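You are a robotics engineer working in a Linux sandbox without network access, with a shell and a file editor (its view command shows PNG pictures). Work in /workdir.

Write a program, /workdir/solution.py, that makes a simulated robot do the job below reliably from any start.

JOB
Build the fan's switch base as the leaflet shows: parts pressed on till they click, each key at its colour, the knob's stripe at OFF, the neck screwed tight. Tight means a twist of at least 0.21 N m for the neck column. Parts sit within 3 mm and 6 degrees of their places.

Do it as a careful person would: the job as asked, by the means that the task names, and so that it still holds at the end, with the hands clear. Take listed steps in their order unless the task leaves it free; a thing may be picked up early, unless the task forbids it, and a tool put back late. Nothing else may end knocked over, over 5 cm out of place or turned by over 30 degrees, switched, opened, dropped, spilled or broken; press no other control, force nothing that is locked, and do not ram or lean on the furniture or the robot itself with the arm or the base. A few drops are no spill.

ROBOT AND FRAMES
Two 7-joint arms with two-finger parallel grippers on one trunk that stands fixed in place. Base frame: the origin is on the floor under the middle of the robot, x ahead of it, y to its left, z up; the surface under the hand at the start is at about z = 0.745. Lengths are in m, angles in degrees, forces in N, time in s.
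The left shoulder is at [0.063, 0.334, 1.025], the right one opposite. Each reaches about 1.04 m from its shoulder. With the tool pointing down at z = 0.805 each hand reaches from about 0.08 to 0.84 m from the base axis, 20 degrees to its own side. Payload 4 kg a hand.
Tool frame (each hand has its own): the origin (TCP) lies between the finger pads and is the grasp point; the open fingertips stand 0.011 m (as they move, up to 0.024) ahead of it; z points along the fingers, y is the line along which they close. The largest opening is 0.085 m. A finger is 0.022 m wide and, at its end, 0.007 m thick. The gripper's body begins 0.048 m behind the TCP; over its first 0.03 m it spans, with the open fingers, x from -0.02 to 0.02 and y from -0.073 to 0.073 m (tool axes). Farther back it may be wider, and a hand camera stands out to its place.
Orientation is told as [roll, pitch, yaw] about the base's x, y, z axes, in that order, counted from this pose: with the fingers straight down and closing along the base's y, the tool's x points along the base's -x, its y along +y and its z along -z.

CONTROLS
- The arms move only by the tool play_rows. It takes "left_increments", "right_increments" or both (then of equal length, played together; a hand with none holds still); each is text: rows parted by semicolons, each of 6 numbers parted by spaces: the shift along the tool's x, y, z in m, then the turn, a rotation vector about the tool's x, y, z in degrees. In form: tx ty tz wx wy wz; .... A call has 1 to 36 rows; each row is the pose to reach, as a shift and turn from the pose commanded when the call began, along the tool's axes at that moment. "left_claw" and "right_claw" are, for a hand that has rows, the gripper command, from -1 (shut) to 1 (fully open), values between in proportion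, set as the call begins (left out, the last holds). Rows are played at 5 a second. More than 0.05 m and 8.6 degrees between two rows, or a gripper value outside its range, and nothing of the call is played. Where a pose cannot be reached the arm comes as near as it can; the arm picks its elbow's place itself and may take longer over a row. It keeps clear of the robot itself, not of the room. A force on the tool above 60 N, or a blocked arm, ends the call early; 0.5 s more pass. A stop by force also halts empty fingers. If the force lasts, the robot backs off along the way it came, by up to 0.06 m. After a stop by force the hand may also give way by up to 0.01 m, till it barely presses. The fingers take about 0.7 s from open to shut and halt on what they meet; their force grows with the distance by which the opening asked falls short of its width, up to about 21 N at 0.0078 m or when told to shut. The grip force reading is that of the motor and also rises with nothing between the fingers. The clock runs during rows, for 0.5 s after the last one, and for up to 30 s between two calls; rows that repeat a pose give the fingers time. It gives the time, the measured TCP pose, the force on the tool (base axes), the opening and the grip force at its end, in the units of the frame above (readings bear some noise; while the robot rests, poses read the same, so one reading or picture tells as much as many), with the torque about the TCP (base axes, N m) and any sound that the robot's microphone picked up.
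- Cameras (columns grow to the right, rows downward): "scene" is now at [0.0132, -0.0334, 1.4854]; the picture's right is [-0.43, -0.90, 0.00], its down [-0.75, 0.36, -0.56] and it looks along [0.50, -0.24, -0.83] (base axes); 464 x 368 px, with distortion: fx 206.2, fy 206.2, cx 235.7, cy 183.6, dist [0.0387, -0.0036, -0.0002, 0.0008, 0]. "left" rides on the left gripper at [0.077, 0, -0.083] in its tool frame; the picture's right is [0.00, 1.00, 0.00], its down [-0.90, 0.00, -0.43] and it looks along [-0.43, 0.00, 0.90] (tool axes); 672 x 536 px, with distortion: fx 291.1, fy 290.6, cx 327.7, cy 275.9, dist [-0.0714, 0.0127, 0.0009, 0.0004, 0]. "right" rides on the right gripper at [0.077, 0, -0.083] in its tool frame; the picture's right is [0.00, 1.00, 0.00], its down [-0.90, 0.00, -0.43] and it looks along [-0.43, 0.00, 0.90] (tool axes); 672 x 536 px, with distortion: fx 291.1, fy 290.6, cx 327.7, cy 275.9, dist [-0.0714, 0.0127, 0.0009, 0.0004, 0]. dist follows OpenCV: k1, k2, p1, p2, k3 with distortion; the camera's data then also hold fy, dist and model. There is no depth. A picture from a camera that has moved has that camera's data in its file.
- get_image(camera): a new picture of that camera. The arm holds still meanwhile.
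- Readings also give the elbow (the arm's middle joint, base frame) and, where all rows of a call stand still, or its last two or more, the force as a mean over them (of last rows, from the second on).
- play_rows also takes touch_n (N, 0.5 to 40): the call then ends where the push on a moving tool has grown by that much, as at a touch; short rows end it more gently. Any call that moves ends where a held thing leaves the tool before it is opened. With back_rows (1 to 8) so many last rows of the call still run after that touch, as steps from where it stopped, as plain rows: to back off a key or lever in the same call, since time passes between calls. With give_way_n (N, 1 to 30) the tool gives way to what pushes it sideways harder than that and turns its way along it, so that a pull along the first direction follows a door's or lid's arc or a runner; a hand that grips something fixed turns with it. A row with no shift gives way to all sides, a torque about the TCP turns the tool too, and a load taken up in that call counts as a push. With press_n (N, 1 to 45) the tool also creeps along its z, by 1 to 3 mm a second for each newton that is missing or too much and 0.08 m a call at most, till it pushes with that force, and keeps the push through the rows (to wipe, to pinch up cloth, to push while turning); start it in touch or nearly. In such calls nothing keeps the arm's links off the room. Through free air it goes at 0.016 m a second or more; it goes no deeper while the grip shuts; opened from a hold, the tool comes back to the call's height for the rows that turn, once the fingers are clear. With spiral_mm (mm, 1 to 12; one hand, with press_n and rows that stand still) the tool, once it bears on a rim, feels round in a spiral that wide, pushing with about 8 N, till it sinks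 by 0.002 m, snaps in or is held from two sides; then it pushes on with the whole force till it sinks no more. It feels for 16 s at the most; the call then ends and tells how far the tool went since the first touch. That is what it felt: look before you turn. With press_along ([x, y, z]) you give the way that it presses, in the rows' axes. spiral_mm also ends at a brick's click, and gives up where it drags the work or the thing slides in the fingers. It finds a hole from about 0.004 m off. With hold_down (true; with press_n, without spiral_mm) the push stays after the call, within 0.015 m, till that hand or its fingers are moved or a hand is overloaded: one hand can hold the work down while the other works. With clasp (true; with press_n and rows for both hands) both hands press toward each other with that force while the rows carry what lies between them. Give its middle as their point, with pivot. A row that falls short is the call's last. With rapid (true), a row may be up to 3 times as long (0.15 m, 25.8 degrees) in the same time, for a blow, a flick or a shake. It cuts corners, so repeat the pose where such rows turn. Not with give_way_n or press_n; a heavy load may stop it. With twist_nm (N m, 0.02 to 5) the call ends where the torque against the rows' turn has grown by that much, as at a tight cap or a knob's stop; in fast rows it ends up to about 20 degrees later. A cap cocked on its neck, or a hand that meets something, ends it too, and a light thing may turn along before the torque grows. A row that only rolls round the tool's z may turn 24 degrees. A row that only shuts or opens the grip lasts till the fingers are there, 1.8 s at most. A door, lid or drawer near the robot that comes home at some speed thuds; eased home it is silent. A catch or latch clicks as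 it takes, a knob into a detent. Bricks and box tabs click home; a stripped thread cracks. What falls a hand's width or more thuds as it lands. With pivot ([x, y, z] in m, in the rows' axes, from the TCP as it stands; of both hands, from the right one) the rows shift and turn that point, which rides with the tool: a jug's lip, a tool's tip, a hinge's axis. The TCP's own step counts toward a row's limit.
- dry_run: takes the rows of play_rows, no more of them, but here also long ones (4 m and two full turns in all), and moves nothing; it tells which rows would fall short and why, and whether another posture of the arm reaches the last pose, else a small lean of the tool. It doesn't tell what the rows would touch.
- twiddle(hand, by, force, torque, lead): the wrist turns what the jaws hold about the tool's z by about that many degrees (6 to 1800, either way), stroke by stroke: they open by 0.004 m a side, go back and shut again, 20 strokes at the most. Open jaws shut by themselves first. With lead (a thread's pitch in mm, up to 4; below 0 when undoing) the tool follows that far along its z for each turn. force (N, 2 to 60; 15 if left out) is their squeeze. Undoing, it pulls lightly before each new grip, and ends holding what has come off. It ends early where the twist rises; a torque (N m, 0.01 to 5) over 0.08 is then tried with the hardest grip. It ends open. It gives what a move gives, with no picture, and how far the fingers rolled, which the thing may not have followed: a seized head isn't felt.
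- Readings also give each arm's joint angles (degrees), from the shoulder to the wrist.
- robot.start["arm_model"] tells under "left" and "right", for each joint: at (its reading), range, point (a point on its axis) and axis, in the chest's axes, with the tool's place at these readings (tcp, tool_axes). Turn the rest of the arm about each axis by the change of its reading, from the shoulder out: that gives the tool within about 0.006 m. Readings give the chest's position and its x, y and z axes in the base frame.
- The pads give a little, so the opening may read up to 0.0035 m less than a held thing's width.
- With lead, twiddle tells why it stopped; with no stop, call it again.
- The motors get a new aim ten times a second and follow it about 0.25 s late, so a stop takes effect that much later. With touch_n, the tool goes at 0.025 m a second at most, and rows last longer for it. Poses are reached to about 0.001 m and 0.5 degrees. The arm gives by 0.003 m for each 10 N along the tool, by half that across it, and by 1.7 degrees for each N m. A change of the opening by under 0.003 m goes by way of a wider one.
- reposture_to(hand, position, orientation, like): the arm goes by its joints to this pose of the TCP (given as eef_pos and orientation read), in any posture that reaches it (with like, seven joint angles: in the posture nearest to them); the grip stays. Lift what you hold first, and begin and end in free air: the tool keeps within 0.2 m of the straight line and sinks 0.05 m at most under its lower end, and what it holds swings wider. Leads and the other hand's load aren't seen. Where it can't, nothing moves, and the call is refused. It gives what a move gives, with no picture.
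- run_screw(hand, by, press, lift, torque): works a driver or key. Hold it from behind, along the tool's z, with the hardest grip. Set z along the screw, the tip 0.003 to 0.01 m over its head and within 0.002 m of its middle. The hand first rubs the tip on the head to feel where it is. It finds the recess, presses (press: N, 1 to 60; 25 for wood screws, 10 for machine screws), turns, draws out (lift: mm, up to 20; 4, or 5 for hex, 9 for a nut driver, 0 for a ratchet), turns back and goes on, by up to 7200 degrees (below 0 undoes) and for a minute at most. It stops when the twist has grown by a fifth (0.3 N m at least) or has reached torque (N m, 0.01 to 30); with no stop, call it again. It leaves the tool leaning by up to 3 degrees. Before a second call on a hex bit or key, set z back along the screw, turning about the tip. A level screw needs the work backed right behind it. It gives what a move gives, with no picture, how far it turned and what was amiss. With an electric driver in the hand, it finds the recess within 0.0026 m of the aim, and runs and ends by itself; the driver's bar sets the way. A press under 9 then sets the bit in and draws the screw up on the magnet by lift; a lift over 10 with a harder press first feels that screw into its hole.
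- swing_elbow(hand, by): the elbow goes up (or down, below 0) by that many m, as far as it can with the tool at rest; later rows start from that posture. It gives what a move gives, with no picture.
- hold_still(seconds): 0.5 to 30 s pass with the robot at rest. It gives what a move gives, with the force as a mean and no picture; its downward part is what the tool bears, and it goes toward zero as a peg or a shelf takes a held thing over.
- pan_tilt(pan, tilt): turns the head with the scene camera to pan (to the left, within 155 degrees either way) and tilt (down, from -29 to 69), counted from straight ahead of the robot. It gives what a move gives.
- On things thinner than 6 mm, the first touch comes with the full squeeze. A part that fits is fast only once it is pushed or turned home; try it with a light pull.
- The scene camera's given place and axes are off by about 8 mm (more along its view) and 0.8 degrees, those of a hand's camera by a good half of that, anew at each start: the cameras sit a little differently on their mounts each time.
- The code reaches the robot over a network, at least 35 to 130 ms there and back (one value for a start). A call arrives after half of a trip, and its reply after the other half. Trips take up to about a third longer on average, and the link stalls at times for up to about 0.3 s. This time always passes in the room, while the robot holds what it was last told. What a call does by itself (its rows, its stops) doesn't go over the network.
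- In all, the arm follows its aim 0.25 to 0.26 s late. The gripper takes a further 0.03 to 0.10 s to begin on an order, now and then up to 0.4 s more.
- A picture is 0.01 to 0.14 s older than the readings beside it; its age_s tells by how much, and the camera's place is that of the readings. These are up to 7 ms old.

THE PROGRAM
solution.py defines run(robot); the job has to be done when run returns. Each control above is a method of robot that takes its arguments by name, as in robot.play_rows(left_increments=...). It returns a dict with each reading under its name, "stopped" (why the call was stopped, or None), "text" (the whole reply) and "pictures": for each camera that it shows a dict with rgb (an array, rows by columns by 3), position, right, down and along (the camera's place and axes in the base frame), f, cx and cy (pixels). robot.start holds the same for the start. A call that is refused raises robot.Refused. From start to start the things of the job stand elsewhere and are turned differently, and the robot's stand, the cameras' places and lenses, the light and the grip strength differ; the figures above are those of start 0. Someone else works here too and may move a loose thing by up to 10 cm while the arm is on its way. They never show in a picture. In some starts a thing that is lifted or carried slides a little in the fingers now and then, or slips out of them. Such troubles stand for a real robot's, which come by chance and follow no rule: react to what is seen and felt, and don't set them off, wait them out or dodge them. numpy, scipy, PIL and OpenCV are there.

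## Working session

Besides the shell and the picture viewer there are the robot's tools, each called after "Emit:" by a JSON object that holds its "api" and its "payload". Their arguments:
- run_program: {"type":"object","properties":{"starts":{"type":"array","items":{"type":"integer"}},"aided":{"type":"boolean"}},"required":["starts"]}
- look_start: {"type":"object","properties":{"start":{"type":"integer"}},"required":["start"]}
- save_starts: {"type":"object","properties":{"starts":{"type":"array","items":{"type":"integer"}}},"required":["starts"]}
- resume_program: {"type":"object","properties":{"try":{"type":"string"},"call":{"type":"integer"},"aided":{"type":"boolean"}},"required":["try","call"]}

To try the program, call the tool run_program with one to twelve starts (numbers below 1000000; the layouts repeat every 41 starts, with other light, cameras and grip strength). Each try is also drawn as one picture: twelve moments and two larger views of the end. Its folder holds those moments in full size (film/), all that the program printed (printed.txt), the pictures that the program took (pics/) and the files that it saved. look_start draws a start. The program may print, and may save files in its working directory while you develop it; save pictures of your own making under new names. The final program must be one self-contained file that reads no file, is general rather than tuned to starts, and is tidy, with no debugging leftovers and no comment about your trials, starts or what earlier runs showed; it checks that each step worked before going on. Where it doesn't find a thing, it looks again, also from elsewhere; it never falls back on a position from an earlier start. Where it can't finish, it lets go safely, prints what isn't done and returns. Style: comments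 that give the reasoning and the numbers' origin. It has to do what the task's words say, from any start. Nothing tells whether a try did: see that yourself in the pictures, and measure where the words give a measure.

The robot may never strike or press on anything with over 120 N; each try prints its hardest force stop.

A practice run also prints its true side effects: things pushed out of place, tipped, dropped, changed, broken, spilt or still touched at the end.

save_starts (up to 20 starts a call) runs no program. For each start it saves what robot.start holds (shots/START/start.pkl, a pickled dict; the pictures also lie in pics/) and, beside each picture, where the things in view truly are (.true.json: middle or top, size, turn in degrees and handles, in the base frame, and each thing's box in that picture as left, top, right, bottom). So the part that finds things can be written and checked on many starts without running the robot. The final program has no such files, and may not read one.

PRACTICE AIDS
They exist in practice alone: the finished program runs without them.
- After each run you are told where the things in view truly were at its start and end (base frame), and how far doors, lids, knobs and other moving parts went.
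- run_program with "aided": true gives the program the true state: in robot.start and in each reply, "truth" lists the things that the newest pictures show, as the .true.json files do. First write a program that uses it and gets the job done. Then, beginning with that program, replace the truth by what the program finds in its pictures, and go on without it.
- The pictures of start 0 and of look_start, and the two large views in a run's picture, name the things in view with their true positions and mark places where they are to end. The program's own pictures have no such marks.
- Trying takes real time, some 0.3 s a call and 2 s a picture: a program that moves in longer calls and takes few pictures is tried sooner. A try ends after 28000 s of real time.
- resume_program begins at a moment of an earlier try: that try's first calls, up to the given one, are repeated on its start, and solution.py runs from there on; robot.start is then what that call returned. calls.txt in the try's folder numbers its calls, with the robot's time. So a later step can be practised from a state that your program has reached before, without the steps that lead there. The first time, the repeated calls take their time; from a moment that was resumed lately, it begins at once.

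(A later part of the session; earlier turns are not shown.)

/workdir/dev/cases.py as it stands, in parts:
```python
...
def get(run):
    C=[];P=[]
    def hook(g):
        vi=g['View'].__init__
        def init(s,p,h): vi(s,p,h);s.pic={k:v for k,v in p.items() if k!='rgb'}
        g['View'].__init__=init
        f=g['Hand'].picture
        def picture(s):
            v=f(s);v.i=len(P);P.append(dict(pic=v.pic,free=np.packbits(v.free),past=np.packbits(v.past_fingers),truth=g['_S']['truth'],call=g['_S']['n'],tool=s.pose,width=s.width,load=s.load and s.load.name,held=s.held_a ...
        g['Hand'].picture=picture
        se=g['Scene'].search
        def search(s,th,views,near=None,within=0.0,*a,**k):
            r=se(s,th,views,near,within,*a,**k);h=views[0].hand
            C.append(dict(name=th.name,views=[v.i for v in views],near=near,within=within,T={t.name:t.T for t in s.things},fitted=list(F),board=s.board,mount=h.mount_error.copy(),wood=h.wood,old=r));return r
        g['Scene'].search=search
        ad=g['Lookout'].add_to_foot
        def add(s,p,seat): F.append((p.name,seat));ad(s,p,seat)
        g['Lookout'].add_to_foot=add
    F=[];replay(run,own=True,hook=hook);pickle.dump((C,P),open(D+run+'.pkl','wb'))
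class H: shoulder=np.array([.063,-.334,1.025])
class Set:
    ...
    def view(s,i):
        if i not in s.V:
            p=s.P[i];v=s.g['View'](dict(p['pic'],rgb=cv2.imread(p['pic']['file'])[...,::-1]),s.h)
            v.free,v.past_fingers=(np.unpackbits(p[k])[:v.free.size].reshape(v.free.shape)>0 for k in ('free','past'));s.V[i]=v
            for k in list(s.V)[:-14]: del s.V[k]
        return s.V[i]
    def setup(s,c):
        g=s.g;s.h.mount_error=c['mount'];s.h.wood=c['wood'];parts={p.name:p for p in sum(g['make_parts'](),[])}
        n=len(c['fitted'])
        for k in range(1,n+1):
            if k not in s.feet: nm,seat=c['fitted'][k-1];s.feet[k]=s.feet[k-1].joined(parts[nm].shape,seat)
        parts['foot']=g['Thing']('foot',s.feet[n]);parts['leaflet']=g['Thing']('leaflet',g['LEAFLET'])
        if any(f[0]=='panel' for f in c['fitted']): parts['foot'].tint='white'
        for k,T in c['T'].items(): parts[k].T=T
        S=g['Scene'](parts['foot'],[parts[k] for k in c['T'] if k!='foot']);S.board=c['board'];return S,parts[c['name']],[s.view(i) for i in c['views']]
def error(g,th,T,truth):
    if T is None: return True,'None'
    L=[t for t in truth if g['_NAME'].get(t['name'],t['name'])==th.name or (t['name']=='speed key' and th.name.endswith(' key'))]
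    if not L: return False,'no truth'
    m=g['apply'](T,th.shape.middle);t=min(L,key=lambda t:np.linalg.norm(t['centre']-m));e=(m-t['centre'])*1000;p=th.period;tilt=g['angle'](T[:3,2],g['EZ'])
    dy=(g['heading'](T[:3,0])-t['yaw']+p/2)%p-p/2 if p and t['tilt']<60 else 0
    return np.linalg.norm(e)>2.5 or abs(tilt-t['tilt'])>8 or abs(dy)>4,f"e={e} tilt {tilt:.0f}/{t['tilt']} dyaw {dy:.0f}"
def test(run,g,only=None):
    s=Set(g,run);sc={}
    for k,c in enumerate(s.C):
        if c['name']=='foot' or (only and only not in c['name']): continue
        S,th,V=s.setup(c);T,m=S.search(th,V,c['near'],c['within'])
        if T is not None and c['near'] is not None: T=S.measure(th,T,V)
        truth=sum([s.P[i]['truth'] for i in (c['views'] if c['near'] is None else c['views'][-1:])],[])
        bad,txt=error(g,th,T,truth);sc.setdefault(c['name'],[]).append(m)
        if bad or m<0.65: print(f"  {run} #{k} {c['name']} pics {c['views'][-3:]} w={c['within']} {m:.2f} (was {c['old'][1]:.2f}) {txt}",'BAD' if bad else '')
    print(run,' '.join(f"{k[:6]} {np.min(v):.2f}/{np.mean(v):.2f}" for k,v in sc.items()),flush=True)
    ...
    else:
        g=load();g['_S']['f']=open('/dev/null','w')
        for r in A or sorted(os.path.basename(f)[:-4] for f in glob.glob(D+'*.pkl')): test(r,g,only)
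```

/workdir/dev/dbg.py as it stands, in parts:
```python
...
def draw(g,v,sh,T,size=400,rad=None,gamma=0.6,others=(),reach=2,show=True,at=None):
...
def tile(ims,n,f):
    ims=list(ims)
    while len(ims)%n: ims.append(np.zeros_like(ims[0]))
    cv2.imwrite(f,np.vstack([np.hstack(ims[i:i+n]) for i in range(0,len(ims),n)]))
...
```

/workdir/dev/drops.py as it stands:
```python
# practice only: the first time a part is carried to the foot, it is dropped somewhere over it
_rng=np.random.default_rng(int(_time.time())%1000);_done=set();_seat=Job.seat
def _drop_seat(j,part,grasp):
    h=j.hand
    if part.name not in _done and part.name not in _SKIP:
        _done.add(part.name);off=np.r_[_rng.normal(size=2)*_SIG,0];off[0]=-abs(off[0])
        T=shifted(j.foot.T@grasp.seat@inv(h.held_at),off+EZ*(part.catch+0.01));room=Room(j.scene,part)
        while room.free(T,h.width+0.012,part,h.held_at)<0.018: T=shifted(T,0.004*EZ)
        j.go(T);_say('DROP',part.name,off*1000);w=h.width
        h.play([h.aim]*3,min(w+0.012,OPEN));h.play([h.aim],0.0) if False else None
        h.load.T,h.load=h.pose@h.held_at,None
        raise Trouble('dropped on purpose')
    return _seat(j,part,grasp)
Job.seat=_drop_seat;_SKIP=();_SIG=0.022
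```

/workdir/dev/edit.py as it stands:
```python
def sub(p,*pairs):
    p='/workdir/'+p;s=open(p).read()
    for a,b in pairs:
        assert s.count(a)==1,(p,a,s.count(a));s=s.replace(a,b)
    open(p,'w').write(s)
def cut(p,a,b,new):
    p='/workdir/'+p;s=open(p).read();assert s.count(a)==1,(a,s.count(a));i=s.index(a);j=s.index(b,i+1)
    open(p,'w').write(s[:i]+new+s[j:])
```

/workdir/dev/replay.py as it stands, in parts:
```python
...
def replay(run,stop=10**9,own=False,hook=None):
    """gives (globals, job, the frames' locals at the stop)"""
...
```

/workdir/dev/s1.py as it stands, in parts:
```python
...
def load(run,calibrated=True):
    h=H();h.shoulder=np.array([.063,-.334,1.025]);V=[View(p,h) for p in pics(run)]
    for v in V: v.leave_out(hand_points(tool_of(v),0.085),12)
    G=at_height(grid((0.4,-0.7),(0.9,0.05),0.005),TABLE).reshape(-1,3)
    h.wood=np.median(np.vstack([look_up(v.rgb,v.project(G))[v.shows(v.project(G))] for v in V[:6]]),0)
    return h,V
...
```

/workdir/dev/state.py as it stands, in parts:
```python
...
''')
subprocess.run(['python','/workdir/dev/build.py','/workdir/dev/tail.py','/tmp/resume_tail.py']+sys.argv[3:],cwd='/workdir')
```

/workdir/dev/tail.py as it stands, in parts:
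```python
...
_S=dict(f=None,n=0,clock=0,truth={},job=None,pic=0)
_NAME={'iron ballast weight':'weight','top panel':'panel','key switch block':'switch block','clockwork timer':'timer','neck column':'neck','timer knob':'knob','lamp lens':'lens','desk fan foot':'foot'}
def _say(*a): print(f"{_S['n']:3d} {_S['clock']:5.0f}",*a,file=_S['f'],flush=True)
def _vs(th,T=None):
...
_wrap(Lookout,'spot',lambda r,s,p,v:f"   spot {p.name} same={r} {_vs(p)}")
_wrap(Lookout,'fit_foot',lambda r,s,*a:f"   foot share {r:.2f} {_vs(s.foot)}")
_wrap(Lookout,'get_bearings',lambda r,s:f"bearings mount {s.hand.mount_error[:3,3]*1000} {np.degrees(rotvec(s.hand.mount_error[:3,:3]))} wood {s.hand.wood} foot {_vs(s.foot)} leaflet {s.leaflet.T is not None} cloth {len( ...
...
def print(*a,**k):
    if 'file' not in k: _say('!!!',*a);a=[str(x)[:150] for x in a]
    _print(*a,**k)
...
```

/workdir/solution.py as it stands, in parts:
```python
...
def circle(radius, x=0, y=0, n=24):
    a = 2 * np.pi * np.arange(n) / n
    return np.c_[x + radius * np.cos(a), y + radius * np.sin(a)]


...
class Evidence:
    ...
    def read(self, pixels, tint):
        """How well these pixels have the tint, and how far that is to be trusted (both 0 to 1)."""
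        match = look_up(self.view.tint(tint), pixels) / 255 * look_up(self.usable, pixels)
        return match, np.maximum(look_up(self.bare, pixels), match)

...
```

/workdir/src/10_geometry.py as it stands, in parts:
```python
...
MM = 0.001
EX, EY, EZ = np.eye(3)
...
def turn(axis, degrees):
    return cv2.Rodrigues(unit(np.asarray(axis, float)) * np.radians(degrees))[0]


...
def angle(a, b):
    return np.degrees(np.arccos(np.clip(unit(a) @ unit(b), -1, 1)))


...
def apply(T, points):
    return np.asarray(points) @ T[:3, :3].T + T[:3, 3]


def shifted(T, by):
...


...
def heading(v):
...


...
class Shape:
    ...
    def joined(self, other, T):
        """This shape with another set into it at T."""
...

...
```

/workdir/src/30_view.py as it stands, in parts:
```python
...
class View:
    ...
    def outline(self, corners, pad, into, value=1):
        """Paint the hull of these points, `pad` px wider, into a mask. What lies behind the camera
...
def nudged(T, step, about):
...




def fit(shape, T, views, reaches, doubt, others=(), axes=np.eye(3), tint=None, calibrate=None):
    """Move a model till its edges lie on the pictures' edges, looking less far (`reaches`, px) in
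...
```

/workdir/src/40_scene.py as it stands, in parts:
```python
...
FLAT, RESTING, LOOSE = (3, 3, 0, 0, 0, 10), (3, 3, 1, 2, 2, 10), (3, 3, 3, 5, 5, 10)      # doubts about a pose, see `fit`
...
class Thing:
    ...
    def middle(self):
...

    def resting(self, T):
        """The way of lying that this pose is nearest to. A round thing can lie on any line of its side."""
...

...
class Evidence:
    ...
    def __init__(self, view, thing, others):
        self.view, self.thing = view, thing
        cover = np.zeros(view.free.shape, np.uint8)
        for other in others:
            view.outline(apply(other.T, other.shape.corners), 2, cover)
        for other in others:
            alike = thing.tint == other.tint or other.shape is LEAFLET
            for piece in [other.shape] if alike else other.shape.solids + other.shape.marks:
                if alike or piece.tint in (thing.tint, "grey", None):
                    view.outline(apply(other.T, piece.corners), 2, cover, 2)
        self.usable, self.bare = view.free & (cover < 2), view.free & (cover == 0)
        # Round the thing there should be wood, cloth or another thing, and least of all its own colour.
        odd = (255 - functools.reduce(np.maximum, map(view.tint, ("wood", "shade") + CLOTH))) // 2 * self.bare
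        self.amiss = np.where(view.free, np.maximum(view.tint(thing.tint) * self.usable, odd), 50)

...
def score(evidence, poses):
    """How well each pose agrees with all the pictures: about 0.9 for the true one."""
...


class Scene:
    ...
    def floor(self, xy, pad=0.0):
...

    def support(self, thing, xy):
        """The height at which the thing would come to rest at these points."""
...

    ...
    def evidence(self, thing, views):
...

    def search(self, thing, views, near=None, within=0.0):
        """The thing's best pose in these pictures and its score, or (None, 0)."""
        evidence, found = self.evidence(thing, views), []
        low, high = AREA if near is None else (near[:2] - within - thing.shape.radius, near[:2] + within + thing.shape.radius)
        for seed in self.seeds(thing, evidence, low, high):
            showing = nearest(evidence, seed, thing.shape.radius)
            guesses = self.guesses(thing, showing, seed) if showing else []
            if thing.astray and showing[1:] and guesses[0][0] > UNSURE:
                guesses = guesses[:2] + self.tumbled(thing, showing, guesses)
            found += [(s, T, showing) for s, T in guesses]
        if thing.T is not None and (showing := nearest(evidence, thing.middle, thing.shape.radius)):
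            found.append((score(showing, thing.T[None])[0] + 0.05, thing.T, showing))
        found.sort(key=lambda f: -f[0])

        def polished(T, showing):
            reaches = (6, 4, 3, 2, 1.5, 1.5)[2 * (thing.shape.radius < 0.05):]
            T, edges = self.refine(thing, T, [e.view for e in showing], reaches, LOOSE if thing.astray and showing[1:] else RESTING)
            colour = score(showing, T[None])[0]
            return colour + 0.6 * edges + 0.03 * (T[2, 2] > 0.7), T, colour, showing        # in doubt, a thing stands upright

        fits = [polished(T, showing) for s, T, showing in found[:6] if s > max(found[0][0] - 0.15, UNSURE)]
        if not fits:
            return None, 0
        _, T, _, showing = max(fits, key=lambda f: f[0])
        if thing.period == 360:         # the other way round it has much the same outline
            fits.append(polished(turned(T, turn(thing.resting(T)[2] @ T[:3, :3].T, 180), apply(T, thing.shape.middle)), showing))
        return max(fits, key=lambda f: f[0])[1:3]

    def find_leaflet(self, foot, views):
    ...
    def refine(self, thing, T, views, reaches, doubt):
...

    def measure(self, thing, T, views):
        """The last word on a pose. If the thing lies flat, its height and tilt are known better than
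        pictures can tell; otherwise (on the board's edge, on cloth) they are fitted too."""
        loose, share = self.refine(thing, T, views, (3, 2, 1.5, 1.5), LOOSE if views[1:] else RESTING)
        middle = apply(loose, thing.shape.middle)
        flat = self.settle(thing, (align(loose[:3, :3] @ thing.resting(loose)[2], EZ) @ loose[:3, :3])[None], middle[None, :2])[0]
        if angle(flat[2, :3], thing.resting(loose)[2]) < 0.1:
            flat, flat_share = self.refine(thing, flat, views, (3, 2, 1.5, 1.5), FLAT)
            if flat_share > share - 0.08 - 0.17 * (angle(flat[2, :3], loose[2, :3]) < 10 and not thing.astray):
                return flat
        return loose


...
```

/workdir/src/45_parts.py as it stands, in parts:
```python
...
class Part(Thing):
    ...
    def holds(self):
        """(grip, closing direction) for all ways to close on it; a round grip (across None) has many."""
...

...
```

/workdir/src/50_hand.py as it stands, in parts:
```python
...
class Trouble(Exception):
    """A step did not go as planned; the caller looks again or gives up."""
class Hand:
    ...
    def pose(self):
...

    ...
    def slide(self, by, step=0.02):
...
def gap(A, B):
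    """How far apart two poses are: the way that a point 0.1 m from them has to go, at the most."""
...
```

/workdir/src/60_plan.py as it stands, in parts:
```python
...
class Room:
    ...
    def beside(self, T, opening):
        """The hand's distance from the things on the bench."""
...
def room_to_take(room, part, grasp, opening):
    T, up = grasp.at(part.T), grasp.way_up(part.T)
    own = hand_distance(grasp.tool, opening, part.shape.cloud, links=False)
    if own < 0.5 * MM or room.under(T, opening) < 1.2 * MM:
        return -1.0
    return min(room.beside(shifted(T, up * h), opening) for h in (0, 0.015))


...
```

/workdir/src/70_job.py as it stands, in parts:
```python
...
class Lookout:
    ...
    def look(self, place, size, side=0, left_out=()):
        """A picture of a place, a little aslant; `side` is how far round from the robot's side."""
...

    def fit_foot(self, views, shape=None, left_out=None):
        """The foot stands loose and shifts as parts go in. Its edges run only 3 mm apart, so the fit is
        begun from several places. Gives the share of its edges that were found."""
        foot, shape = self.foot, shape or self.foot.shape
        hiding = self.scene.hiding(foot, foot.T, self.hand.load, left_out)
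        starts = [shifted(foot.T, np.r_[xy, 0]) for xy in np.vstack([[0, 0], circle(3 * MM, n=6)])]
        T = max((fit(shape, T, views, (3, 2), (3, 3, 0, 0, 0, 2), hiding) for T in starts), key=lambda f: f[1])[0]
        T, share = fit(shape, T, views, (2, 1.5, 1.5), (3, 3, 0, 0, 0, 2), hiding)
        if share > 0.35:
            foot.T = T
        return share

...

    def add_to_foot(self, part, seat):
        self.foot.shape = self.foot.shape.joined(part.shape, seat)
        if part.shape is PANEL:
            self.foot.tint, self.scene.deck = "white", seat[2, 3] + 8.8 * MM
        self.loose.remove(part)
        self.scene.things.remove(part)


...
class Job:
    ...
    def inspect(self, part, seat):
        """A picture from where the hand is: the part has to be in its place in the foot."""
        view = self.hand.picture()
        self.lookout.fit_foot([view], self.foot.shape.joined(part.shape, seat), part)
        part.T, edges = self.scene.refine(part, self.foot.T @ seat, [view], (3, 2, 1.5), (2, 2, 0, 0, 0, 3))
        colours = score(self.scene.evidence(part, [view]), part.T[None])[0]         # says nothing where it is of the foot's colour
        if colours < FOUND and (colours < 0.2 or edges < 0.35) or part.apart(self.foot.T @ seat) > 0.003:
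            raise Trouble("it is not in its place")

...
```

```bash
cd /workdir; cat src/20_models.py; for d in runs/030_start{46,52,71} runs/021_start{66,67,72}; do grep "foot share" $d/steps.txt | awk '{printf "%s ",$5}'; echo; done
```

```text
# ----------------------------------------------------------------------------------------------
# The things of the job. Sizes (mm) are measured on the parts. Each part's frame has its origin in
# the middle of its underside and, once it is fitted, the foot's axes: x to the right, y to the back.
# ----------------------------------------------------------------------------------------------
TABLE = 0.745
BOARD_THICKNESS = 0.009
OPEN = 0.085

# Colours are told apart relative to the bench's wood, which takes out the camera's gain and cast.
# Ranges of three logarithmic measures: lightness, red over green, green over blue (see View.hues).
TINTS = {"wood": ((-0.6, 9), (-0.07, 0.08), (-0.07, 0.18)),
         "white": ((-0.6, 9), (-0.22, 0.05), (-0.4, -0.07)),
         "shade": ((-9, -0.3), (-0.12, 0.09), (-0.15, 0.2)),
         "dark": ((-9, -0.45), (-0.24, 0.02), (-0.42, -0.08)),
         "grey": ((-9, 9), (-0.25, 0.06), (-0.38, -0.05)),
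         "brown": ((-9, -0.4), (0.05, 0.33), (-0.25, 0.25)),
         "teal": ((-9, 9), (-9, -0.23), (-0.36, 0.01)),
         "green": ((-9, 9), (-9, -0.25), (0.01, 9)),
         "blue": ((-9, 9), (-9, -0.1), (-9, -0.38)),
         "red": ((-9, 9), (0.33, 9), (-9, 0.15)),
         "orange": ((-0.6, 9), (0.17, 9), (0.06, 9)),
         "yellow": ((-9, 9), (-0.12, 0.22), (0.28, 9))}


def nest(x, y, half_x, half_y, return_length):
    """Two U-shaped ribs on the foot's floor that take a part's ends."""
    ribs = []
    for s in (-1, 1):
        ribs.append(box(*sorted((x + s * half_x, x + s * (half_x + 2.5))), y - half_y - 2.5, y + half_y + 2.5, 10, 16, "teal"))
        for t in (-1, 1):
            ribs.append(box(*sorted((x + s * half_x, x + s * (half_x - return_length))),
                            *sorted((y + t * half_y, y + t * (half_y + 2.5))), 10, 16, "teal"))
    return ribs


def foot_shape():
    solids = [box(-82.2, 82.2, -72.2, 72.2, 0, 10, "teal")]
    for s in (-1, 1):       # a wall with a lip on top of it, on each of the four sides
        solids += [box(*sorted((s * 82.2, s * 85)), -69, 69, 0, 35.8, "teal"), box(*sorted((s * 85, s * 88.5)), -71, 71, 0, 29.5, "teal"),
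                   box(-79, 79, *sorted((s * 72.2, s * 75)), 0, 35.8, "teal"), box(-81, 81, *sorted((s * 75, s * 78.5)), 0, 29.5, "teal")]
    solids += nest(0, -2, 18.8, 7.3, 6.5) + nest(0, -42, 59, 11, 29) + nest(52, 20, 24.6, 20.7, 10)
    solids += [cone(3.3, 3.3, 10, 29, "teal", (-46, y)) for y in (4, 48)]
    return Shape(solids + [cone(9, 9, 10, 36, "teal", (0, 40)), cone(4.2, 4.2, 36, 62, "grey", (0, 40))], spacing=3)


KEY_PLACES = (-43.5, -14.5, 14.5, 43.5)
COLOUR_MARK_Y = -66.5
FOOT = foot_shape()
BOARD = Shape([box(-360, 360, -140, 140, 0, 9, "wood")], spacing=8)
WEIGHT = Shape([box(-17.9, 17.9, -34.9, 34.9, 0, 21.7, "dark")], [Mark(circle(4.4, 0, y, 12), 21.7) for y in (-22, 22)])
CAPACITOR = Shape([box(-18, 18, -6.5, 6.5, 0, 18.7, "dark")] + [box(x - 2, x + 2, -0.5, 0.5, 18.7, 24) for x in (-13, 13)])
BLOCK = Shape([box(-58, 58, -10, 10, 0, 18, "brown")] + [box(x - 7, x + 7, -7.5, 1.5, 18, 34, "grey") for x in KEY_PLACES]
              + [box(x - 4.8, x + 4.8, -5.3, -0.7, 34, 41, "grey") for x in KEY_PLACES])
TIMER = Shape([box(-24, 24, -20, 20, 0, 21, "white"), cone(4.4, 4.4, 21, 30, "grey", (4, 0)), cone(3, 3, 30, 40.5, "grey", (4, 0))],
              [Mark(rectangle(-22, -9.5, -17.6, 17.6), 21, "orange")])
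PANEL = Shape([box(-88.4, 88.4, -78.3, 78.3, 0, 8.8, "white", radius=8), cone(19, 19, 8.8, 21, "white", (0, 40)),
               cone(3.8, 3.8, 8.8, 15, "dark", (-52, 20))],
              [Mark(rectangle(-52.7, 52.7, -51, -39), 8.8, "dark"), Mark(circle(5.8, 56, 20, 16), 8.8), Mark(circle(5.9, 0, 40, 16), 21)]
              + [Mark(rectangle(x - 11.6, x + 11.6, COLOUR_MARK_Y - 4.1, COLOUR_MARK_Y + 4.1), 8.8) for x in KEY_PLACES], spacing=3)
NECK = Shape([cone(16, 16, 0, 12, "teal", rims=None), cone(15, 13.1, 12, 68, "teal", rims=None),
              cone(13.1, 9, 68, 72, "teal", rims=None), cone(6.7, 6.7, 72, 84, "grey")])
KNOB = Shape([cone(16, 16, 0, 8, "dark", rims=None), cone(15.7, 15.2, 8, 16.5, "dark", rims=None)],
             [Mark(rectangle(-1.35, 1.35, 1.8, 14.3), 16.5, "white")])
LENS = Shape([cone(8, 8, 0, 11, "orange", rims=None), cone(8, 6.5, 11, 13.6, "orange", rims=None),
              cone(6.5, 3, 13.6, 15, "orange", rims=None)])
KEYS = {colour: Shape([box(-11.3, 11.3, -13.8, 13.8, 0, 12.5, colour, radius=1.5, rims=None),
                       Solid(rectangle(-11.3, 11.3, -13.8, 13.8, 1.5), rectangle(-10.2, 10.2, -12.7, 12.7, 0.5), 12.5, 14, colour, None)])
        for colour in ("red", "white", "yellow", "blue")}
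LEAFLET = Shape([Solid(rectangle(-210, 210, -3, 4), rectangle(-210, 210, 127, 134), 0, 265, "white"),   # the sheet leans on its stand
                 box(-210, 210, 4, 190, 0, 3, "white")], spacing=6)
FOOT_HULL = Shape([box(-88.5, 88.5, -78.5, 78.5, 0, 29.5, "teal", radius=8), box(-85, 85, -75, 75, 29.5, 35.8, "teal", radius=5)], spacing=4)


def fingertip(opening):
    """How far the fingertips stand ahead of the TCP: each finger swings on a link 57 mm long."""
    return np.sqrt(0.05715 ** 2 - (opening / 2 - 0.0049) ** 2) - 0.032


@functools.lru_cache(maxsize=None)
def gripper(opening_mm):
    """The hand in tool axes as (fingers, links, body): lists of solids. Only the side with y > 0 is
    modelled in full; points are mirrored onto it."""
    t, h = fingertip(opening_mm * MM) / MM, opening_mm / 2
    knuckle = max(h + 32, 64 + h / 5)
    fingers = [box(-11, 11, h, h + 7, t - 39, t),
               Solid(rectangle(-8, 8, h + 4, h + 30), rectangle(-8, 8, h + 4, h + 12.2), t - 47, t - 7)]
    links = [Solid(rectangle(-20, 20, 0, h + 14), rectangle(-20, 20, max(h - 4, 0), h + 14), t - 60, t - 38.5),
             Solid(rectangle(-14, 14, 0, knuckle), rectangle(-14, 14, h, h + 32), t - 80, t - 47), box(-20, 20, 0, knuckle, -100, t - 80)]
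    body = [box(-20, 20, 0, 42, -78, -48), box(-45, 45, 0, 45, -330, -78), box(-57, 101, 0, 24, -120, -81), box(-45, 87, 0, 46, -165, -120)]
    return fingers, links, body
0.63 0.67 0.70 0.65 0.59 0.74 0.78 0.79 0.70 0.73 0.72 0.76 0.77 0.67 0.72 0.76 0.75 0.65 
0.58 0.61 0.56 0.53 0.45 0.59 0.67 0.73 0.63 0.69 0.65 0.56 0.54 0.55 0.54 0.50 0.58 0.57 0.49 
0.63 0.65 0.63 0.59 0.48 0.57 0.77 0.84 0.64 0.69 0.72 0.68 0.70 0.59 0.54 0.56 0.58 0.44 
0.60 0.64 0.55 0.59 0.57 0.63 0.58 0.58 0.59 0.71 0.79 0.68 0.70 0.62 0.64 0.54 0.54 0.56 0.63 0.60 0.59 
0.53 0.55 0.49 0.53 0.49 0.58 0.53 0.53 0.53 0.59 0.70 0.70 0.61 0.47 0.48 0.60 0.62 0.64 0.59 
0.63 0.65 0.28 0.55 0.55 0.62 0.58 0.63 0.58 0.62 0.59 0.65 0.75 0.71 0.63 0.63 0.64 0.62 0.65 0.68 0.65 0.65 0.68 0.64 0.62 0.69 0.65 0.64 0.67 0.63 0.61 0.63 
```

```bash
cd /workdir; grep -B2 "slipped" runs/031_start54/steps.txt | grep play_ | cut -c1-200; cd dev; python - <<'E' || exit
from edit import *
sub('src/40_scene.py',
('''            for piece in [other.shape] if alike else other.shape.solids + other.shape.marks:
                if alike or piece.tint in (thing.tint, "grey", None):
                    view.outline(apply(other.T, piece.corners), 2, cover, 2)
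''','''            for piece in [other.shape] if alike else other.shape.solids + other.shape.marks:
                if alike or piece.tint in (thing.tint, "grey", None):
                    view.outline(apply(other.T, piece.corners), 2, cover, 2)
                elif piece.radius > 0.1 and piece.tint == "white":      # the panel, once on, hides the inside of the foot
                    view.outline(apply(other.T, piece.high), 0, cover, 1)
''') if False else
('''                if alike or piece.tint in (thing.tint, "grey", None):
                    view.outline(apply(other.T, piece.corners), 2, cover, 2)
''','''                if alike or piece.tint in (thing.tint, "grey", None):
                    view.outline(apply(other.T, piece.corners), 2, cover, 2)
                elif piece.tint == other.tint == "white":       # the panel, once on, hides the inside of the foot
                    view.outline(apply(other.T, piece.corners[len(piece.corners) // 2:]), 0, cover, 1)
'''),
('''        if angle(flat[2, :3], thing.resting(loose)[2]) < 0.1:
''','''        if angle(flat[2, :3], thing.resting(loose)[2]) < 0.1 and self.support(thing, middle[:2]) == self.floor(middle[:2]):
'''))
sub('src/60_plan.py',
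('''    return min(room.beside(shifted(T, up * h), opening) for h in (0, 0.015))
''','''    if any(room.beside(T, narrower) < 0 for narrower in np.arange(opening - 0.012, grasp.grip.width + 0.006, -0.012)):
        return -1.0             # something stands between a finger and the part
    return min(room.beside(shifted(T, up * h), opening) for h in (0, 0.015))
'''))
cut('src/70_job.py','    def fit_foot(self','    def add_to_foot(','''    def fit_foot(self, views, T, shape=None, left_out=None):
        """The foot stands loose and shifts as parts go in. Its edges run only 3 mm apart, so the fit is begun
        from several places along each axis. Gives the pose and the share of its edges that were found."""
        shape, hiding = shape or self.foot.shape, self.scene.hiding(self.foot, T, self.hand.load, left_out)
        for span in (1, 8):
            for axis in (0, 1):
                starts = [shifted(T, 3 * MM * k * T[:3, axis]) for k in range(-span, span + 1)]
                T = max((fit(shape, start, views, (3, 2), SHIFTED, hiding) for start in starts), key=lambda f: f[1])[0]
            T, share = fit(shape, T, views, (2, 1.5, 1.5), SHIFTED, hiding)
            if share > FOOT_SEEN + 0.08:
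                break
        return T, share

    def track_foot(self, view):
        """Fit the foot in this close picture; in doubt, seek it from higher up. Says whether the close fit holds."""
        foot = self.foot
        T, share = self.fit_foot([view], foot.T)
        if share > FOOT_SEEN:
            foot.T = T
            return True
        self.hand.slide(0.07 * EZ)
        for side in (0, 90, -90):
            views, starts = [self.look(foot.middle, 0.15, side, [foot])], [foot.T]
            if (T := self.scene.search(foot, views, foot.middle, 0.13)[0]) is not None:
                starts.append(pose(np.r_[T[:2, 3], self.scene.floor(T[:2, 3])], turn(EZ, heading(T[:3, 0]))))
            T, share = max((self.fit_foot(views, start) for start in starts), key=lambda f: f[1])
            if share > FOOT_SEEN:
                close, share = self.fit_foot([view], T)
                agreed = share > 0.25 and gap(close, T) < 0.003
                foot.T = close if agreed else T
                return agreed
        raise Trouble("the foot is not to be found")

''')
sub('src/70_job.py',
('''# ----------------------------------------------------------------------------------------------
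class Lookout:''','''# ----------------------------------------------------------------------------------------------
SHIFTED = (3, 3, 0, 0, 0, 2)        # how far off a guess of the foot's pose may be, see `fit`
FOOT_SEEN = 0.42                    # the share of its edges: a true fit finds 0.45 to 0.8, one off along an axis under 0.4


class Lookout:'''),
('''        self.lookout.fit_foot([view], self.foot.shape.joined(part.shape, seat), part)
''','''        T, share = self.lookout.fit_foot([view], self.foot.T, self.foot.shape.joined(part.shape, seat), part)
        self.foot.T = T if share > FOOT_SEEN else self.foot.T
'''))
sub('dev/tail.py',('''f"   foot share {r:.2f} {_vs(s.foot)}"''','''f"   foot share {r[1]:.2f} {_vs(s.foot,r[0])}"'''))
E
cat > t_foot.py <<'E'
# foot tracking from a wrong prior, on a run's pictures
from dbg import *
import time
run=sys.argv[1];K=[]
def hook(g):
    f=g['Hand'].picture
    def picture(s):
        v=f(s);v.truth=g['_S']['truth'];v.call=g['_S']['n'];return v
    g['Hand'].picture=picture
    ff=g['Lookout'].fit_foot
    def fit_foot(s,views,*a):
        r=ff(s,views,*a)
        if not a: K.append((views,s.foot.shape,s.foot.T.copy(),{t.name:t.T for t in s.scene.things},s.hand.load,s.foot.tint,s.scene.deck))
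        return r
    g['Lookout'].fit_foot=fit_foot
g,job,loc=replay(run,int(sys.argv[2]),True,hook)
n=load();n['_S']['f']=open('/dev/null','w');lo=job.lookout;rng=np.random.default_rng(0)
for views,shape,T,Ts,ld,tint,deck in K:
    v=views[0];tr=[t for t in v.truth if t['name']=='desk fan foot']
    if tr: T=g['pose'](np.r_[tr[0]['centre'][:2],T[2,3]],g['turn']([0,0,1],tr[0]['yaw']))
    lo.foot.shape=shape;lo.hand.load=ld;lo.foot.tint=tint;lo.scene.things=[lo.foot];out=[];t0=time.time()
    far=v.pose[2,3]>1.0
    for d in (0,0.005,0.012,0.02,0.05,0.09):
        a=rng.uniform(0,6.28) if d!=0.05 else 0;P=g['shifted'](T@g['pose'](R=g['turn']([0,0,1],rng.normal()*d*80)),[d*np.cos(a),d*np.sin(a),0]);lo.foot.T=P
        Q,sh=n['Lookout'].fit_foot(lo,views,P);txt=f"{sh:.2f}/{g['gap'](Q,T)*1000:.0f}"
        if far:
            F=lo.scene.search(lo.foot,views,lo.foot.middle,0.13)[0]
            if F is not None:
                Q,sh=n['Lookout'].fit_foot(lo,views,g['pose'](np.r_[F[:2,3],T[2,3]],g['turn']([0,0,1],g['heading'](F[:3,0]))));txt+=f"({sh:.2f}/{g['gap'](Q,T)*1000:.0f})"
        out.append(txt)
    print(v.call,'far' if far else '   ',*out,'%.0fs'%(time.time()-t0),flush=True)
E
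(python t_foot.py 031_start54 236 > /tmp/a.txt 2>&1 & python t_foot.py 030_start52 400 > /tmp/b.txt 2>&1; wait); cat /tmp/a.txt /tmp/b.txt
```

```text
 73   140   play_ x4  p=[431.6 -27.2 806.1] F=[ 0.5  0.  -0.2] w=0.0 q6,7=46,-31 sw=21 rk=0.26 stopped in row 4 (right hand): the held thing left the tool; the commanded pose is now the measured one 
191   348   play_ x14  p=[ 540.6 -227.8  898.3] F=[-0.4  2.1  0. ] w=0.5 q6,7=58,76 sw=-1 rk=0.26 stopped in row 9 (right hand): the held thing left the tool; the commanded pose is now the measured on
523   890   play_ x12  p=[420.6 -88.1 816.1] F=[ 0.7 -0.6  0.9] w=0.0 q6,7=39,53 sw=3 rk=0.26  
weight: the arm did not get where it should (out of reach)
stopped: End('diverged at 49: play_rows vs get_image')
white key: the fingers met something on their way down
31     0.58/1 0.24/28 0.56/1 0.58/1 0.14/30 0.08/84 6s
60     0.57/0 0.56/0 0.54/1 0.56/0 0.12/57 0.11/116 10s
75     0.54/1 0.53/1 0.54/1 0.52/0 0.16/38 0.13/92 7s
89     0.45/1 0.33/20 0.33/20 0.23/14 0.13/63 0.10/91 11s
104     0.59/1 0.59/1 0.60/1 0.59/1 0.26/32 0.15/112 15s
151     0.73/1 0.73/1 0.73/1 0.72/1 0.14/30 0.10/73 13s
159     0.63/1 0.63/1 0.63/1 0.63/1 0.11/38 0.10/102 16s
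194     0.69/1 0.69/1 0.69/1 0.40/2 0.15/42 0.11/137 18s
208     0.56/0 0.45/1 0.52/1 0.47/2 0.19/27 0.09/79 16s
248     0.55/1 0.55/1 0.44/1 0.14/29 0.11/47 0.07/83 15s
253     0.53/1 0.46/1 0.38/2 0.40/3 0.10/43 0.10/90 14s
269     0.50/1 0.49/1 0.49/1 0.48/1 0.11/40 0.08/97 19s
283     0.58/1 0.58/1 0.58/1 0.34/4 0.34/28 0.12/92 14s
297     0.49/1 0.42/2 0.50/1 0.47/1 0.10/36 0.14/116 22s
```

```bash
cd /workdir/dev; python - <<'E' || exit
from edit import *
cut('src/70_job.py','    def fit_foot(self','    def track_foot(','''    def fit_foot(self, views, T, shape=None, left_out=None):
        """The foot stands loose and shifts as parts go in. Its edges run only 3 mm apart, so the fit is begun
        from several places round T, and in doubt from ever more along each of its axes. Gives the pose and
        the share of its edges that were found."""
        shape, hiding = shape or self.foot.shape, self.scene.hiding(self.foot, T, self.hand.load, left_out)
        line = 3 * MM * np.arange(-8, 9)[:, None]
        for offsets in (np.vstack([[0, 0], circle(3 * MM, n=6)]), line * [1, 0], line * [0, 1], line * [1, 0], line * [0, 1]):
            T = max((fit(shape, T @ pose(np.r_[xy, 0]), views, (3, 2), SHIFTED, hiding) for xy in offsets), key=lambda f: f[1])[0]
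            T, share = fit(shape, T, views, (2, 1.5, 1.5), SHIFTED, hiding)
            if share > FOOT_SEEN + 0.12:
                break
        return T, share

''')
E
sed -i 's/int(_time.time())%1000/_SEED/' drops.py; sed -i '1a _SEED=7' drops.py
python - <<'E'
import re
# find the seed used in run 031 so that it can be replayed
import numpy as np
for s in range(1000):
    o=np.random.default_rng(s).normal(size=2)*22
    if abs(abs(o[0])-20.2)<0.06 and abs(o[1]-21.9)<0.06:
        print(s)
        for r in ('031_start54','031_start44'):
            p=f'/workdir/runs/{r}/solution.py';t=open(p).read().replace('int(_time.time())%1000',str(s));open(p,'w').write(t)
E
(python t_foot.py 031_start54 236 > /tmp/a.txt 2>&1 & python t_foot.py 030_start52 400 > /tmp/b.txt 2>&1; wait); cat /tmp/a.txt /tmp/b.txt
```

```text
981
weight: dropped on purpose
weight: it slipped out of the fingers
capacitor: dropped on purpose
capacitor: it is no longer where it was
switch block: dropped on purpose
switch block: it slipped out of the fingers
stopped: End('end')
90     0.65/0 0.65/0 0.44/2 0.65/0 0.28/9 0.12/108 10s
154     0.58/0 0.58/0 0.58/0 0.57/0 0.19/11 0.12/105 10s
226     0.61/0 0.61/0 0.60/0 0.59/0 0.17/58 0.14/80 9s
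229 far 0.67/0(0.67/0) 0.67/0(0.67/0) 0.67/0(0.67/0) 0.64/1(0.56/1) 0.33/14(0.61/1) 0.16/76(0.67/0) 18s
232     0.56/0 0.58/0 0.41/3 0.57/0 0.23/50 0.10/100 14s
235 far 0.68/0(0.68/0) 0.67/0(0.68/0) 0.68/0(0.68/0) 0.68/0(0.68/0) 0.68/0(0.68/0) 0.23/111(0.67/0) 20s
white key: the fingers met something on their way down
31     0.58/1 0.58/0 0.58/1 0.58/1 0.28/6 0.08/93 8s
60     0.56/0 0.56/0 0.56/0 0.56/1 0.14/57 0.12/104 12s
75     0.54/1 0.54/1 0.53/1 0.53/1 0.17/14 0.13/101 15s
89     0.45/1 0.45/1 0.45/1 0.45/1 0.13/52 0.11/98 25s
104     0.59/1 0.59/1 0.60/1 0.60/1 0.31/8 0.15/112 17s
151     0.73/1 0.64/1 0.73/1 0.73/1 0.30/4 0.24/38 18s
159     0.63/1 0.61/1 0.63/1 0.61/1 0.19/16 0.11/102 23s
194     0.69/1 0.56/1 0.69/1 0.57/1 0.18/40 0.12/140 21s
208     0.56/0 0.56/1 0.55/0 0.55/1 0.26/3 0.09/71 25s
248     0.55/1 0.54/1 0.55/1 0.27/7 0.12/48 0.07/102 26s
253     0.54/1 0.50/1 0.21/12 0.21/12 0.13/41 0.11/86 39s
269     0.50/1 0.50/1 0.50/1 0.50/1 0.16/14 0.09/91 42s
283     0.58/1 0.58/1 0.58/1 0.58/1 0.33/28 0.11/86 24s
297     0.49/1 0.48/1 0.49/1 0.34/30 0.10/42 0.12/116 38s
```

```bash
cd /workdir/dev; sed -i 's/if share > FOOT_SEEN + 0.12:/if share > FOOT_SEEN + 0.08:/' ../src/70_job.py; python - <<'E'
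from edit import *
sub('dev/cases.py',("wood=h.wood,old=r)","wood=h.wood,old=r,astray=getattr(th,'astray',False),deck=s.deck)"),
("S.board=c['board'];return","S.board=c['board'];S.deck=c.get('deck',0.01);parts[c['name']].astray=c.get('astray',False);return"),
("replay(run,own=True,hook=hook)","replay(run,int(os.environ.get('STOP',10**9)),own=True,hook=hook)"),
("        S,th,V=s.setup(c);T,m","        if os.environ.get('ASTRAY') and not c.get('astray'): continue\n        S,th,V=s.setup(c);T,m"))
E
(STOP=490 python cases.py get 031_start44 > /tmp/a.txt 2>&1 & STOP=230 python cases.py get 031_start54 > /tmp/b.txt 2>&1; wait); (ASTRAY=1 python cases.py test 031_start44 > /tmp/a.txt 2>&1 & ASTRAY=1 python cases.py test 031_start54 > /tmp/b.txt 2>&1; wait); cat /tmp/a.txt /tmp/b.txt | cut -c1-170
```

```text
  031_start44 #29 capacitor pics [39, 40, 41] w=0.012 0.85 (was 0.85) e=[-1.3  0.4 -1.3] tilt 1/17 dyaw -0 BAD
  031_start44 #30 capacitor pics [40, 41, 42] w=0.012 0.87 (was 0.87) e=[-1.2  0.1 -2. ] tilt 3/17 dyaw 0 BAD
  031_start44 #39 switch block pics [63, 64, 65] w=0.012 0.89 (was 0.89) e=[-1.   1.1 -3.6] tilt 19/15 dyaw -1 BAD
  031_start44 #40 switch block pics [66, 67, 68] w=0.012 0.86 (was 0.86) e=[-0.2 -0.3 -4.9] tilt 19/15 dyaw -3 BAD
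  031_start44 #83 neck pics [157, 158, 159] w=0.13 0.95 (was 0.55) e=[-0.7 -0.8 -2.9] tilt 98/93 dyaw 0 BAD
031_start44 weight 0.81/0.85 capaci 0.79/0.83 switch 0.82/0.85 timer 0.93/0.94 panel 0.87/0.88 neck 0.87/0.91
  031_start54 #25 capacitor pics [34, 35, 36] w=0.012 0.90 (was 0.90) e=[ 0.7 -0.8 -4.9] tilt 92/59 dyaw -0 BAD
  031_start54 #26 capacitor pics [35, 36, 37] w=0.012 0.91 (was 0.91) e=[-0.2 -0.7 -4.2] tilt 82/59 dyaw -1 BAD
  031_start54 #35 switch block pics [51, 52, 53] w=0.012 0.90 (was 0.90) e=[ -1.3   1.5 -14.2] tilt 19/14 dyaw -0 BAD
031_start54 weight 0.82/0.89 capaci 0.90/0.90 switch 0.78/0.84
```

```bash
cd /workdir/dev; cat > t_ast.py <<'E'
from cases import *
from dbg import draw,tile
g=load();g['_S']['f']=open('/dev/null','w');ims=[]
for run,k in [a.split(':') for a in sys.argv[1:]]:
    s=Set(g,run);c=s.C[int(k)];S,th,V=s.setup(c);T,m=S.search(th,V,c['near'],c['within']);T=S.measure(th,T,V)
    print(run,k,m,S.refine(th,T,V,(1.5,),g['LOOSE'])[1],error(g,th,T,s.P[c['views'][-1]]['truth']),[np.round(g['unit'](g['apply'](T,th.shape.middle)-v.pose[:3,3]),2) for v in V])
    ims+=[draw(g,v,th.shape,T,300,others=S.hiding(th,T)) for v in V[-3:]]
tile(ims,6,'/workdir/dev/v.png')
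E
python t_ast.py 031_start44:29 031_start54:25 031_start44:40 031_start54:35
```

```text
031_start44 29 0.8543878237625154 0.422893318867522 (np.True_, 'e=[-1.3  0.4 -1.3] tilt 1/17 dyaw -0') [array([-0.1,  0.3, -0.9]), array([-0. , -0.4, -0.9]), array([ 0.2, -0. , -1. ])]
031_start54 25 0.9022877576867369 0.4121360386270918 (np.True_, 'e=[ 0.7 -0.8 -4.9] tilt 92/59 dyaw -0') [array([-0.1,  0.2, -1. ]), array([-0. , -0.4, -0.9]), array([ 0.2, -0.1, -1. ])]
031_start44 40 0.8610055545083837 0.28297185351260873 (np.True_, 'e=[-0.2 -0.3 -4.9] tilt 19/15 dyaw -3') [array([-0. ,  0.4, -0.9]), array([-0. , -0.4, -0.9]), array([ 0.2, -0. , -1. ])]
031_start54 35 0.9035564495034607 0.3377601337280038 (np.True_, 'e=[ -1.3   1.5 -14.2] tilt 19/14 dyaw -0') [array([-0. ,  0.3, -0.9]), array([-0. , -0.2, -1. ]), array([ 0.2,  0.1, -1. ])]
```

View /workdir/dev/v.png

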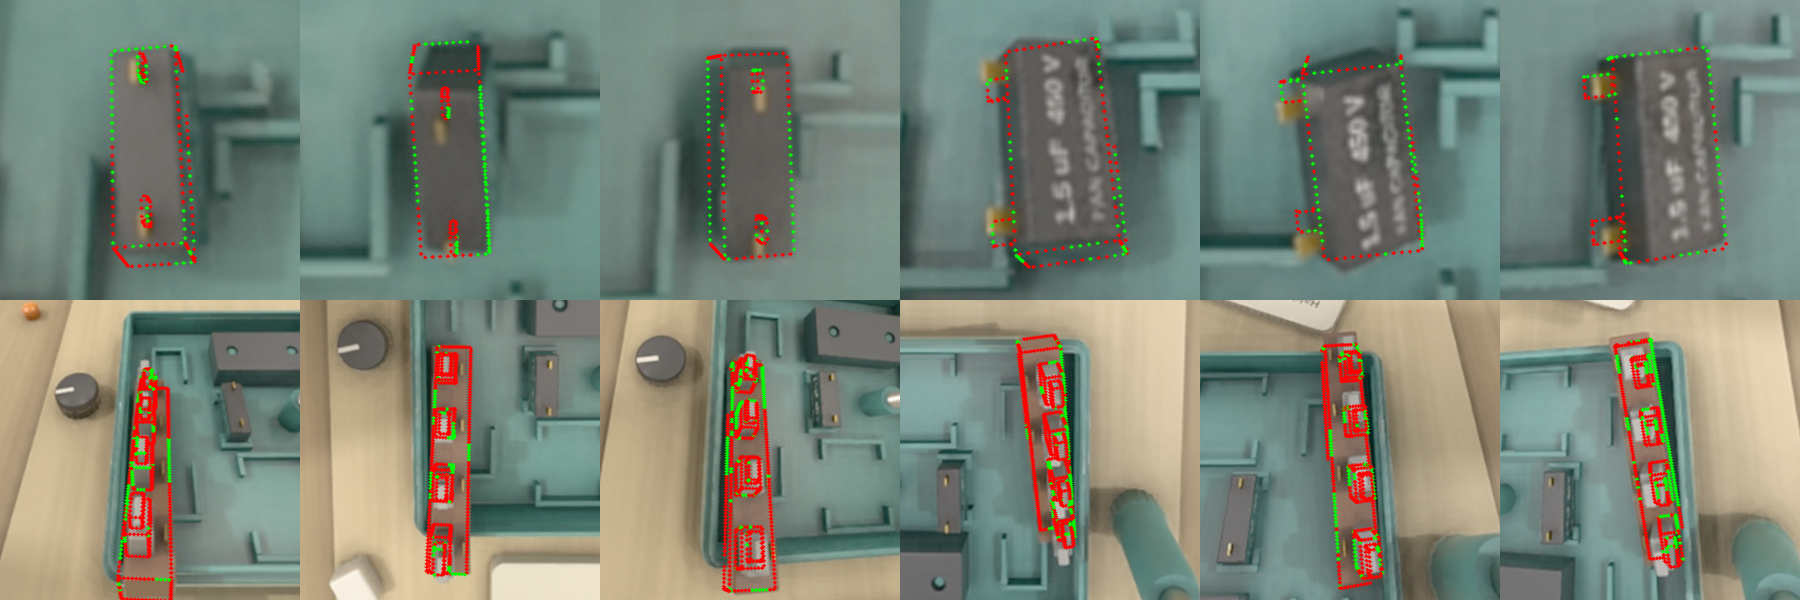

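```bash
cd /workdir/dev; cat > t_hop.py <<'E'
from cases import *
g=load();g['_S']['f']=open('/dev/null','w');globals().update({k:g[k] for k in ('nudged','apply','score','LOOSE')})
for run,k in [a.split(':') for a in sys.argv[1:]]:
    s=Set(g,run);c=s.C[int(k)];S,th,V=s.setup(c);T,m=S.search(th,V,c['near'],c['within']);ev=S.evidence(th,V);tr=s.P[c['views'][-1]]['truth']
    def pol(T):
        T,e=S.refine(th,T,V,(4,3,2,1.5),LOOSE);col=score(ev,T[None])[0];return col+0.6*e,T,col,e
    best=pol(T);rng=np.random.default_rng(0);t0=time.time();print(run,k,th.name,'start %.2f %.2f'%best[2:],error(g,th,best[1],tr)[1])
    for i in range(60):
        r=th.shape.radius
        step=rng.normal(size=6)*[0.002,0.002,0.005,0.3,0.3,0.08];lever=np.abs(np.cross(np.eye(3),(best[1][:3,:3]@(th.shape.corners-th.shape.middle).T).T[:,None])).max((0,2));step[3:]*=np.minimum(1,0.015/lever)
        f=pol(nudged(best[1],step,apply(best[1],th.shape.middle)))
        if f[0]>best[0]+0.003: best=f;print('   ',i,'%.2f %.2f'%f[2:],error(g,th,f[1],tr)[1])
    print('   %.1fs'%(time.time()-t0))
E
(python t_hop.py 031_start44:29 031_start44:40 031_start44:83 > /tmp/a.txt 2>&1 & python t_hop.py 031_start54:25 031_start54:35 > /tmp/b.txt 2>&1; wait); cat /tmp/a.txt /tmp/b.txt
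```

```text
031_start44 29 capacitor start 0.82 0.42 e=[-1.3  0.4 -1.3] tilt 1/17 dyaw -0
    0 0.82 0.50 e=[-0.2  0.5 -0.2] tilt 12/17 dyaw -1
    30 0.83 0.52 e=[-0.2 -0.3  0.8] tilt 15/17 dyaw -1
   2.6s
031_start44 40 switch block start 0.83 0.29 e=[-0.2 -0.1 -4.2] tilt 18/15 dyaw -2
    0 0.84 0.33 e=[-0.2  0.1 -0.2] tilt 15/15 dyaw -2
    16 0.82 0.43 e=[-0.3 -1.  -5. ] tilt 20/15 dyaw -0
   6.9s
031_start44 83 neck start 0.95 0.35 e=[-0.7 -0.7 -2.8] tilt 98/93 dyaw 0
    32 0.94 0.40 e=[ 0.6  0.3 -2.2] tilt 96/93 dyaw 0
    51 0.93 0.48 e=[ 0.4  0.1 -1. ] tilt 93/93 dyaw 0
   3.2s
031_start54 25 capacitor start 0.89 0.39 e=[ 0.6 -0.7 -4.4] tilt 93/59 dyaw -1
    0 0.89 0.47 e=[ 0.3 -0.5 -0.6] tilt 103/59 dyaw 0
    51 0.87 0.51 e=[-0.1 -1.1 -2.5] tilt 112/59 dyaw -1
   3.6s
031_start54 35 switch block start 0.90 0.34 e=[ -1.3   1.5 -14.3] tilt 19/14 dyaw -0
    19 0.88 0.41 e=[-0.4 -0.5 -2.9] tilt 15/14 dyaw 1
    20 0.87 0.52 e=[-0.3  0.6 -0.9] tilt 19/14 dyaw -0
    30 0.85 0.58 e=[-0.3 -0.9  0.2] tilt 17/14 dyaw 0
   6.3s
```

```bash
cd /workdir/dev; python - <<'E' || exit
from edit import *
sub('src/40_scene.py',
('''        return max(fits, key=lambda f: f[0])[1:3]
''','''        best, rng = max(fits, key=lambda f: f[0]), np.random.default_rng(0)
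        for _ in range(60 if thing.astray and showing[1:] else 0):      # so free a fit is apt to stick on the wrong edges
            step = rng.normal(size=6) * np.r_[2, 2, 5, np.array([6, 6, 3]) / thing.shape.radius] * MM
            best = max(best, polished(nudged(best[1], step, apply(best[1], thing.shape.middle)), showing), key=lambda f: f[0])
        return best[1:3]
'''))
E
(time ASTRAY=1 python cases.py test 031_start44 > /tmp/a.txt 2>&1 & ASTRAY=1 python cases.py test 031_start54 > /tmp/b.txt 2>&1; wait); cat /tmp/a.txt /tmp/b.txt | cut -c1-170; ls cases; python cases.py test $(ls cases | grep -v 031 | sed 's/.pkl//' | head -3) | cut -c1-200
```

```text
  031_start44 #30 capacitor pics [40, 41, 42] w=0.012 0.87 (was 0.87) e=[-1.2  0.1 -2. ] tilt 3/17 dyaw 0 BAD
  031_start44 #83 neck pics [157, 158, 159] w=0.13 0.95 (was 0.55) e=[-0.7 -0.8 -2.9] tilt 98/93 dyaw 0 BAD
031_start44 weight 0.81/0.85 capaci 0.79/0.83 switch 0.81/0.83 timer 0.93/0.94 panel 0.88/0.88 neck 0.87/0.91
  031_start54 #25 capacitor pics [34, 35, 36] w=0.012 0.88 (was 0.90) e=[ 0.2 -0.5 -0.5] tilt 103/59 dyaw 1 BAD
  031_start54 #26 capacitor pics [35, 36, 37] w=0.012 0.91 (was 0.91) e=[-0.2 -0.7 -4.2] tilt 82/59 dyaw -1 BAD
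031_start54 weight 0.82/0.89 capaci 0.88/0.89 switch 0.79/0.83
019_start33.pkl
019_start37.pkl
019_start39.pkl
031_start44.pkl
031_start54.pkl
  019_start33 #26 capacitor pics [28] w=0.012 0.79 (was 0.78) e=[ 2.6 -1.7 -0. ] tilt 0/0 dyaw -0 BAD
019_start33 panel 0.78/0.82 switch 0.78/0.80 neck 0.82/0.83 weight 0.90/0.92 timer 0.73/0.81 capaci 0.72/0.80 red ke 0.86/0.91 white  0.84/0.90 yellow 0.83/0.89 blue k 0.84/0.84 knob 0.84/0.84 lens 0.
019_start37 panel 0.77/0.77 switch 0.82/0.82 neck 0.83/0.83 weight 0.89/0.92 timer 0.77/0.77 capaci 0.75/0.79 red ke 0.86/0.86 white  0.75/0.75 yellow 0.87/0.87 blue k 0.82/0.82 knob 0.86/0.86 lens 0.
  019_start39 #6 capacitor pics [7, 8, 9] w=0.0 0.65 (was 0.72) e=[ 1.5 -4.5  1.4] tilt 3/0 dyaw 0 BAD
  019_start39 #12 lens pics [7, 8, 9] w=0.0 0.88 (was 0.87) e=[ 1.  -1.2 -1. ] tilt 89/0 dyaw 0 BAD
  019_start39 #29 capacitor pics [27] w=0.012 0.89 (was 0.72) e=[0.9 0.8 0. ] tilt 0/180 dyaw 0 BAD
  019_start39 #30 capacitor pics [27, 28] w=0.012 0.89 (was 0.70) e=[-0.1 -1.5  0. ] tilt 0/180 dyaw 0 BAD
  019_start39 #31 capacitor pics [27, 28, 29] w=0.012 0.88 (was 0.75) e=[ 0.5 -1.   0. ] tilt 0/180 dyaw 0 BAD
019_start39 panel 0.79/0.79 switch 0.81/0.81 neck 0.85/0.85 weight 0.88/0.92 timer 0.78/0.78 capaci 0.65/0.84 red ke 0.82/0.82 white  0.85/0.85 yellow 0.94/0.94 blue k 0.84/0.84 knob 0.85/0.85 lens 0.
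real	4m34.571s
user	4m27.199s
sys	0m1.201s
```

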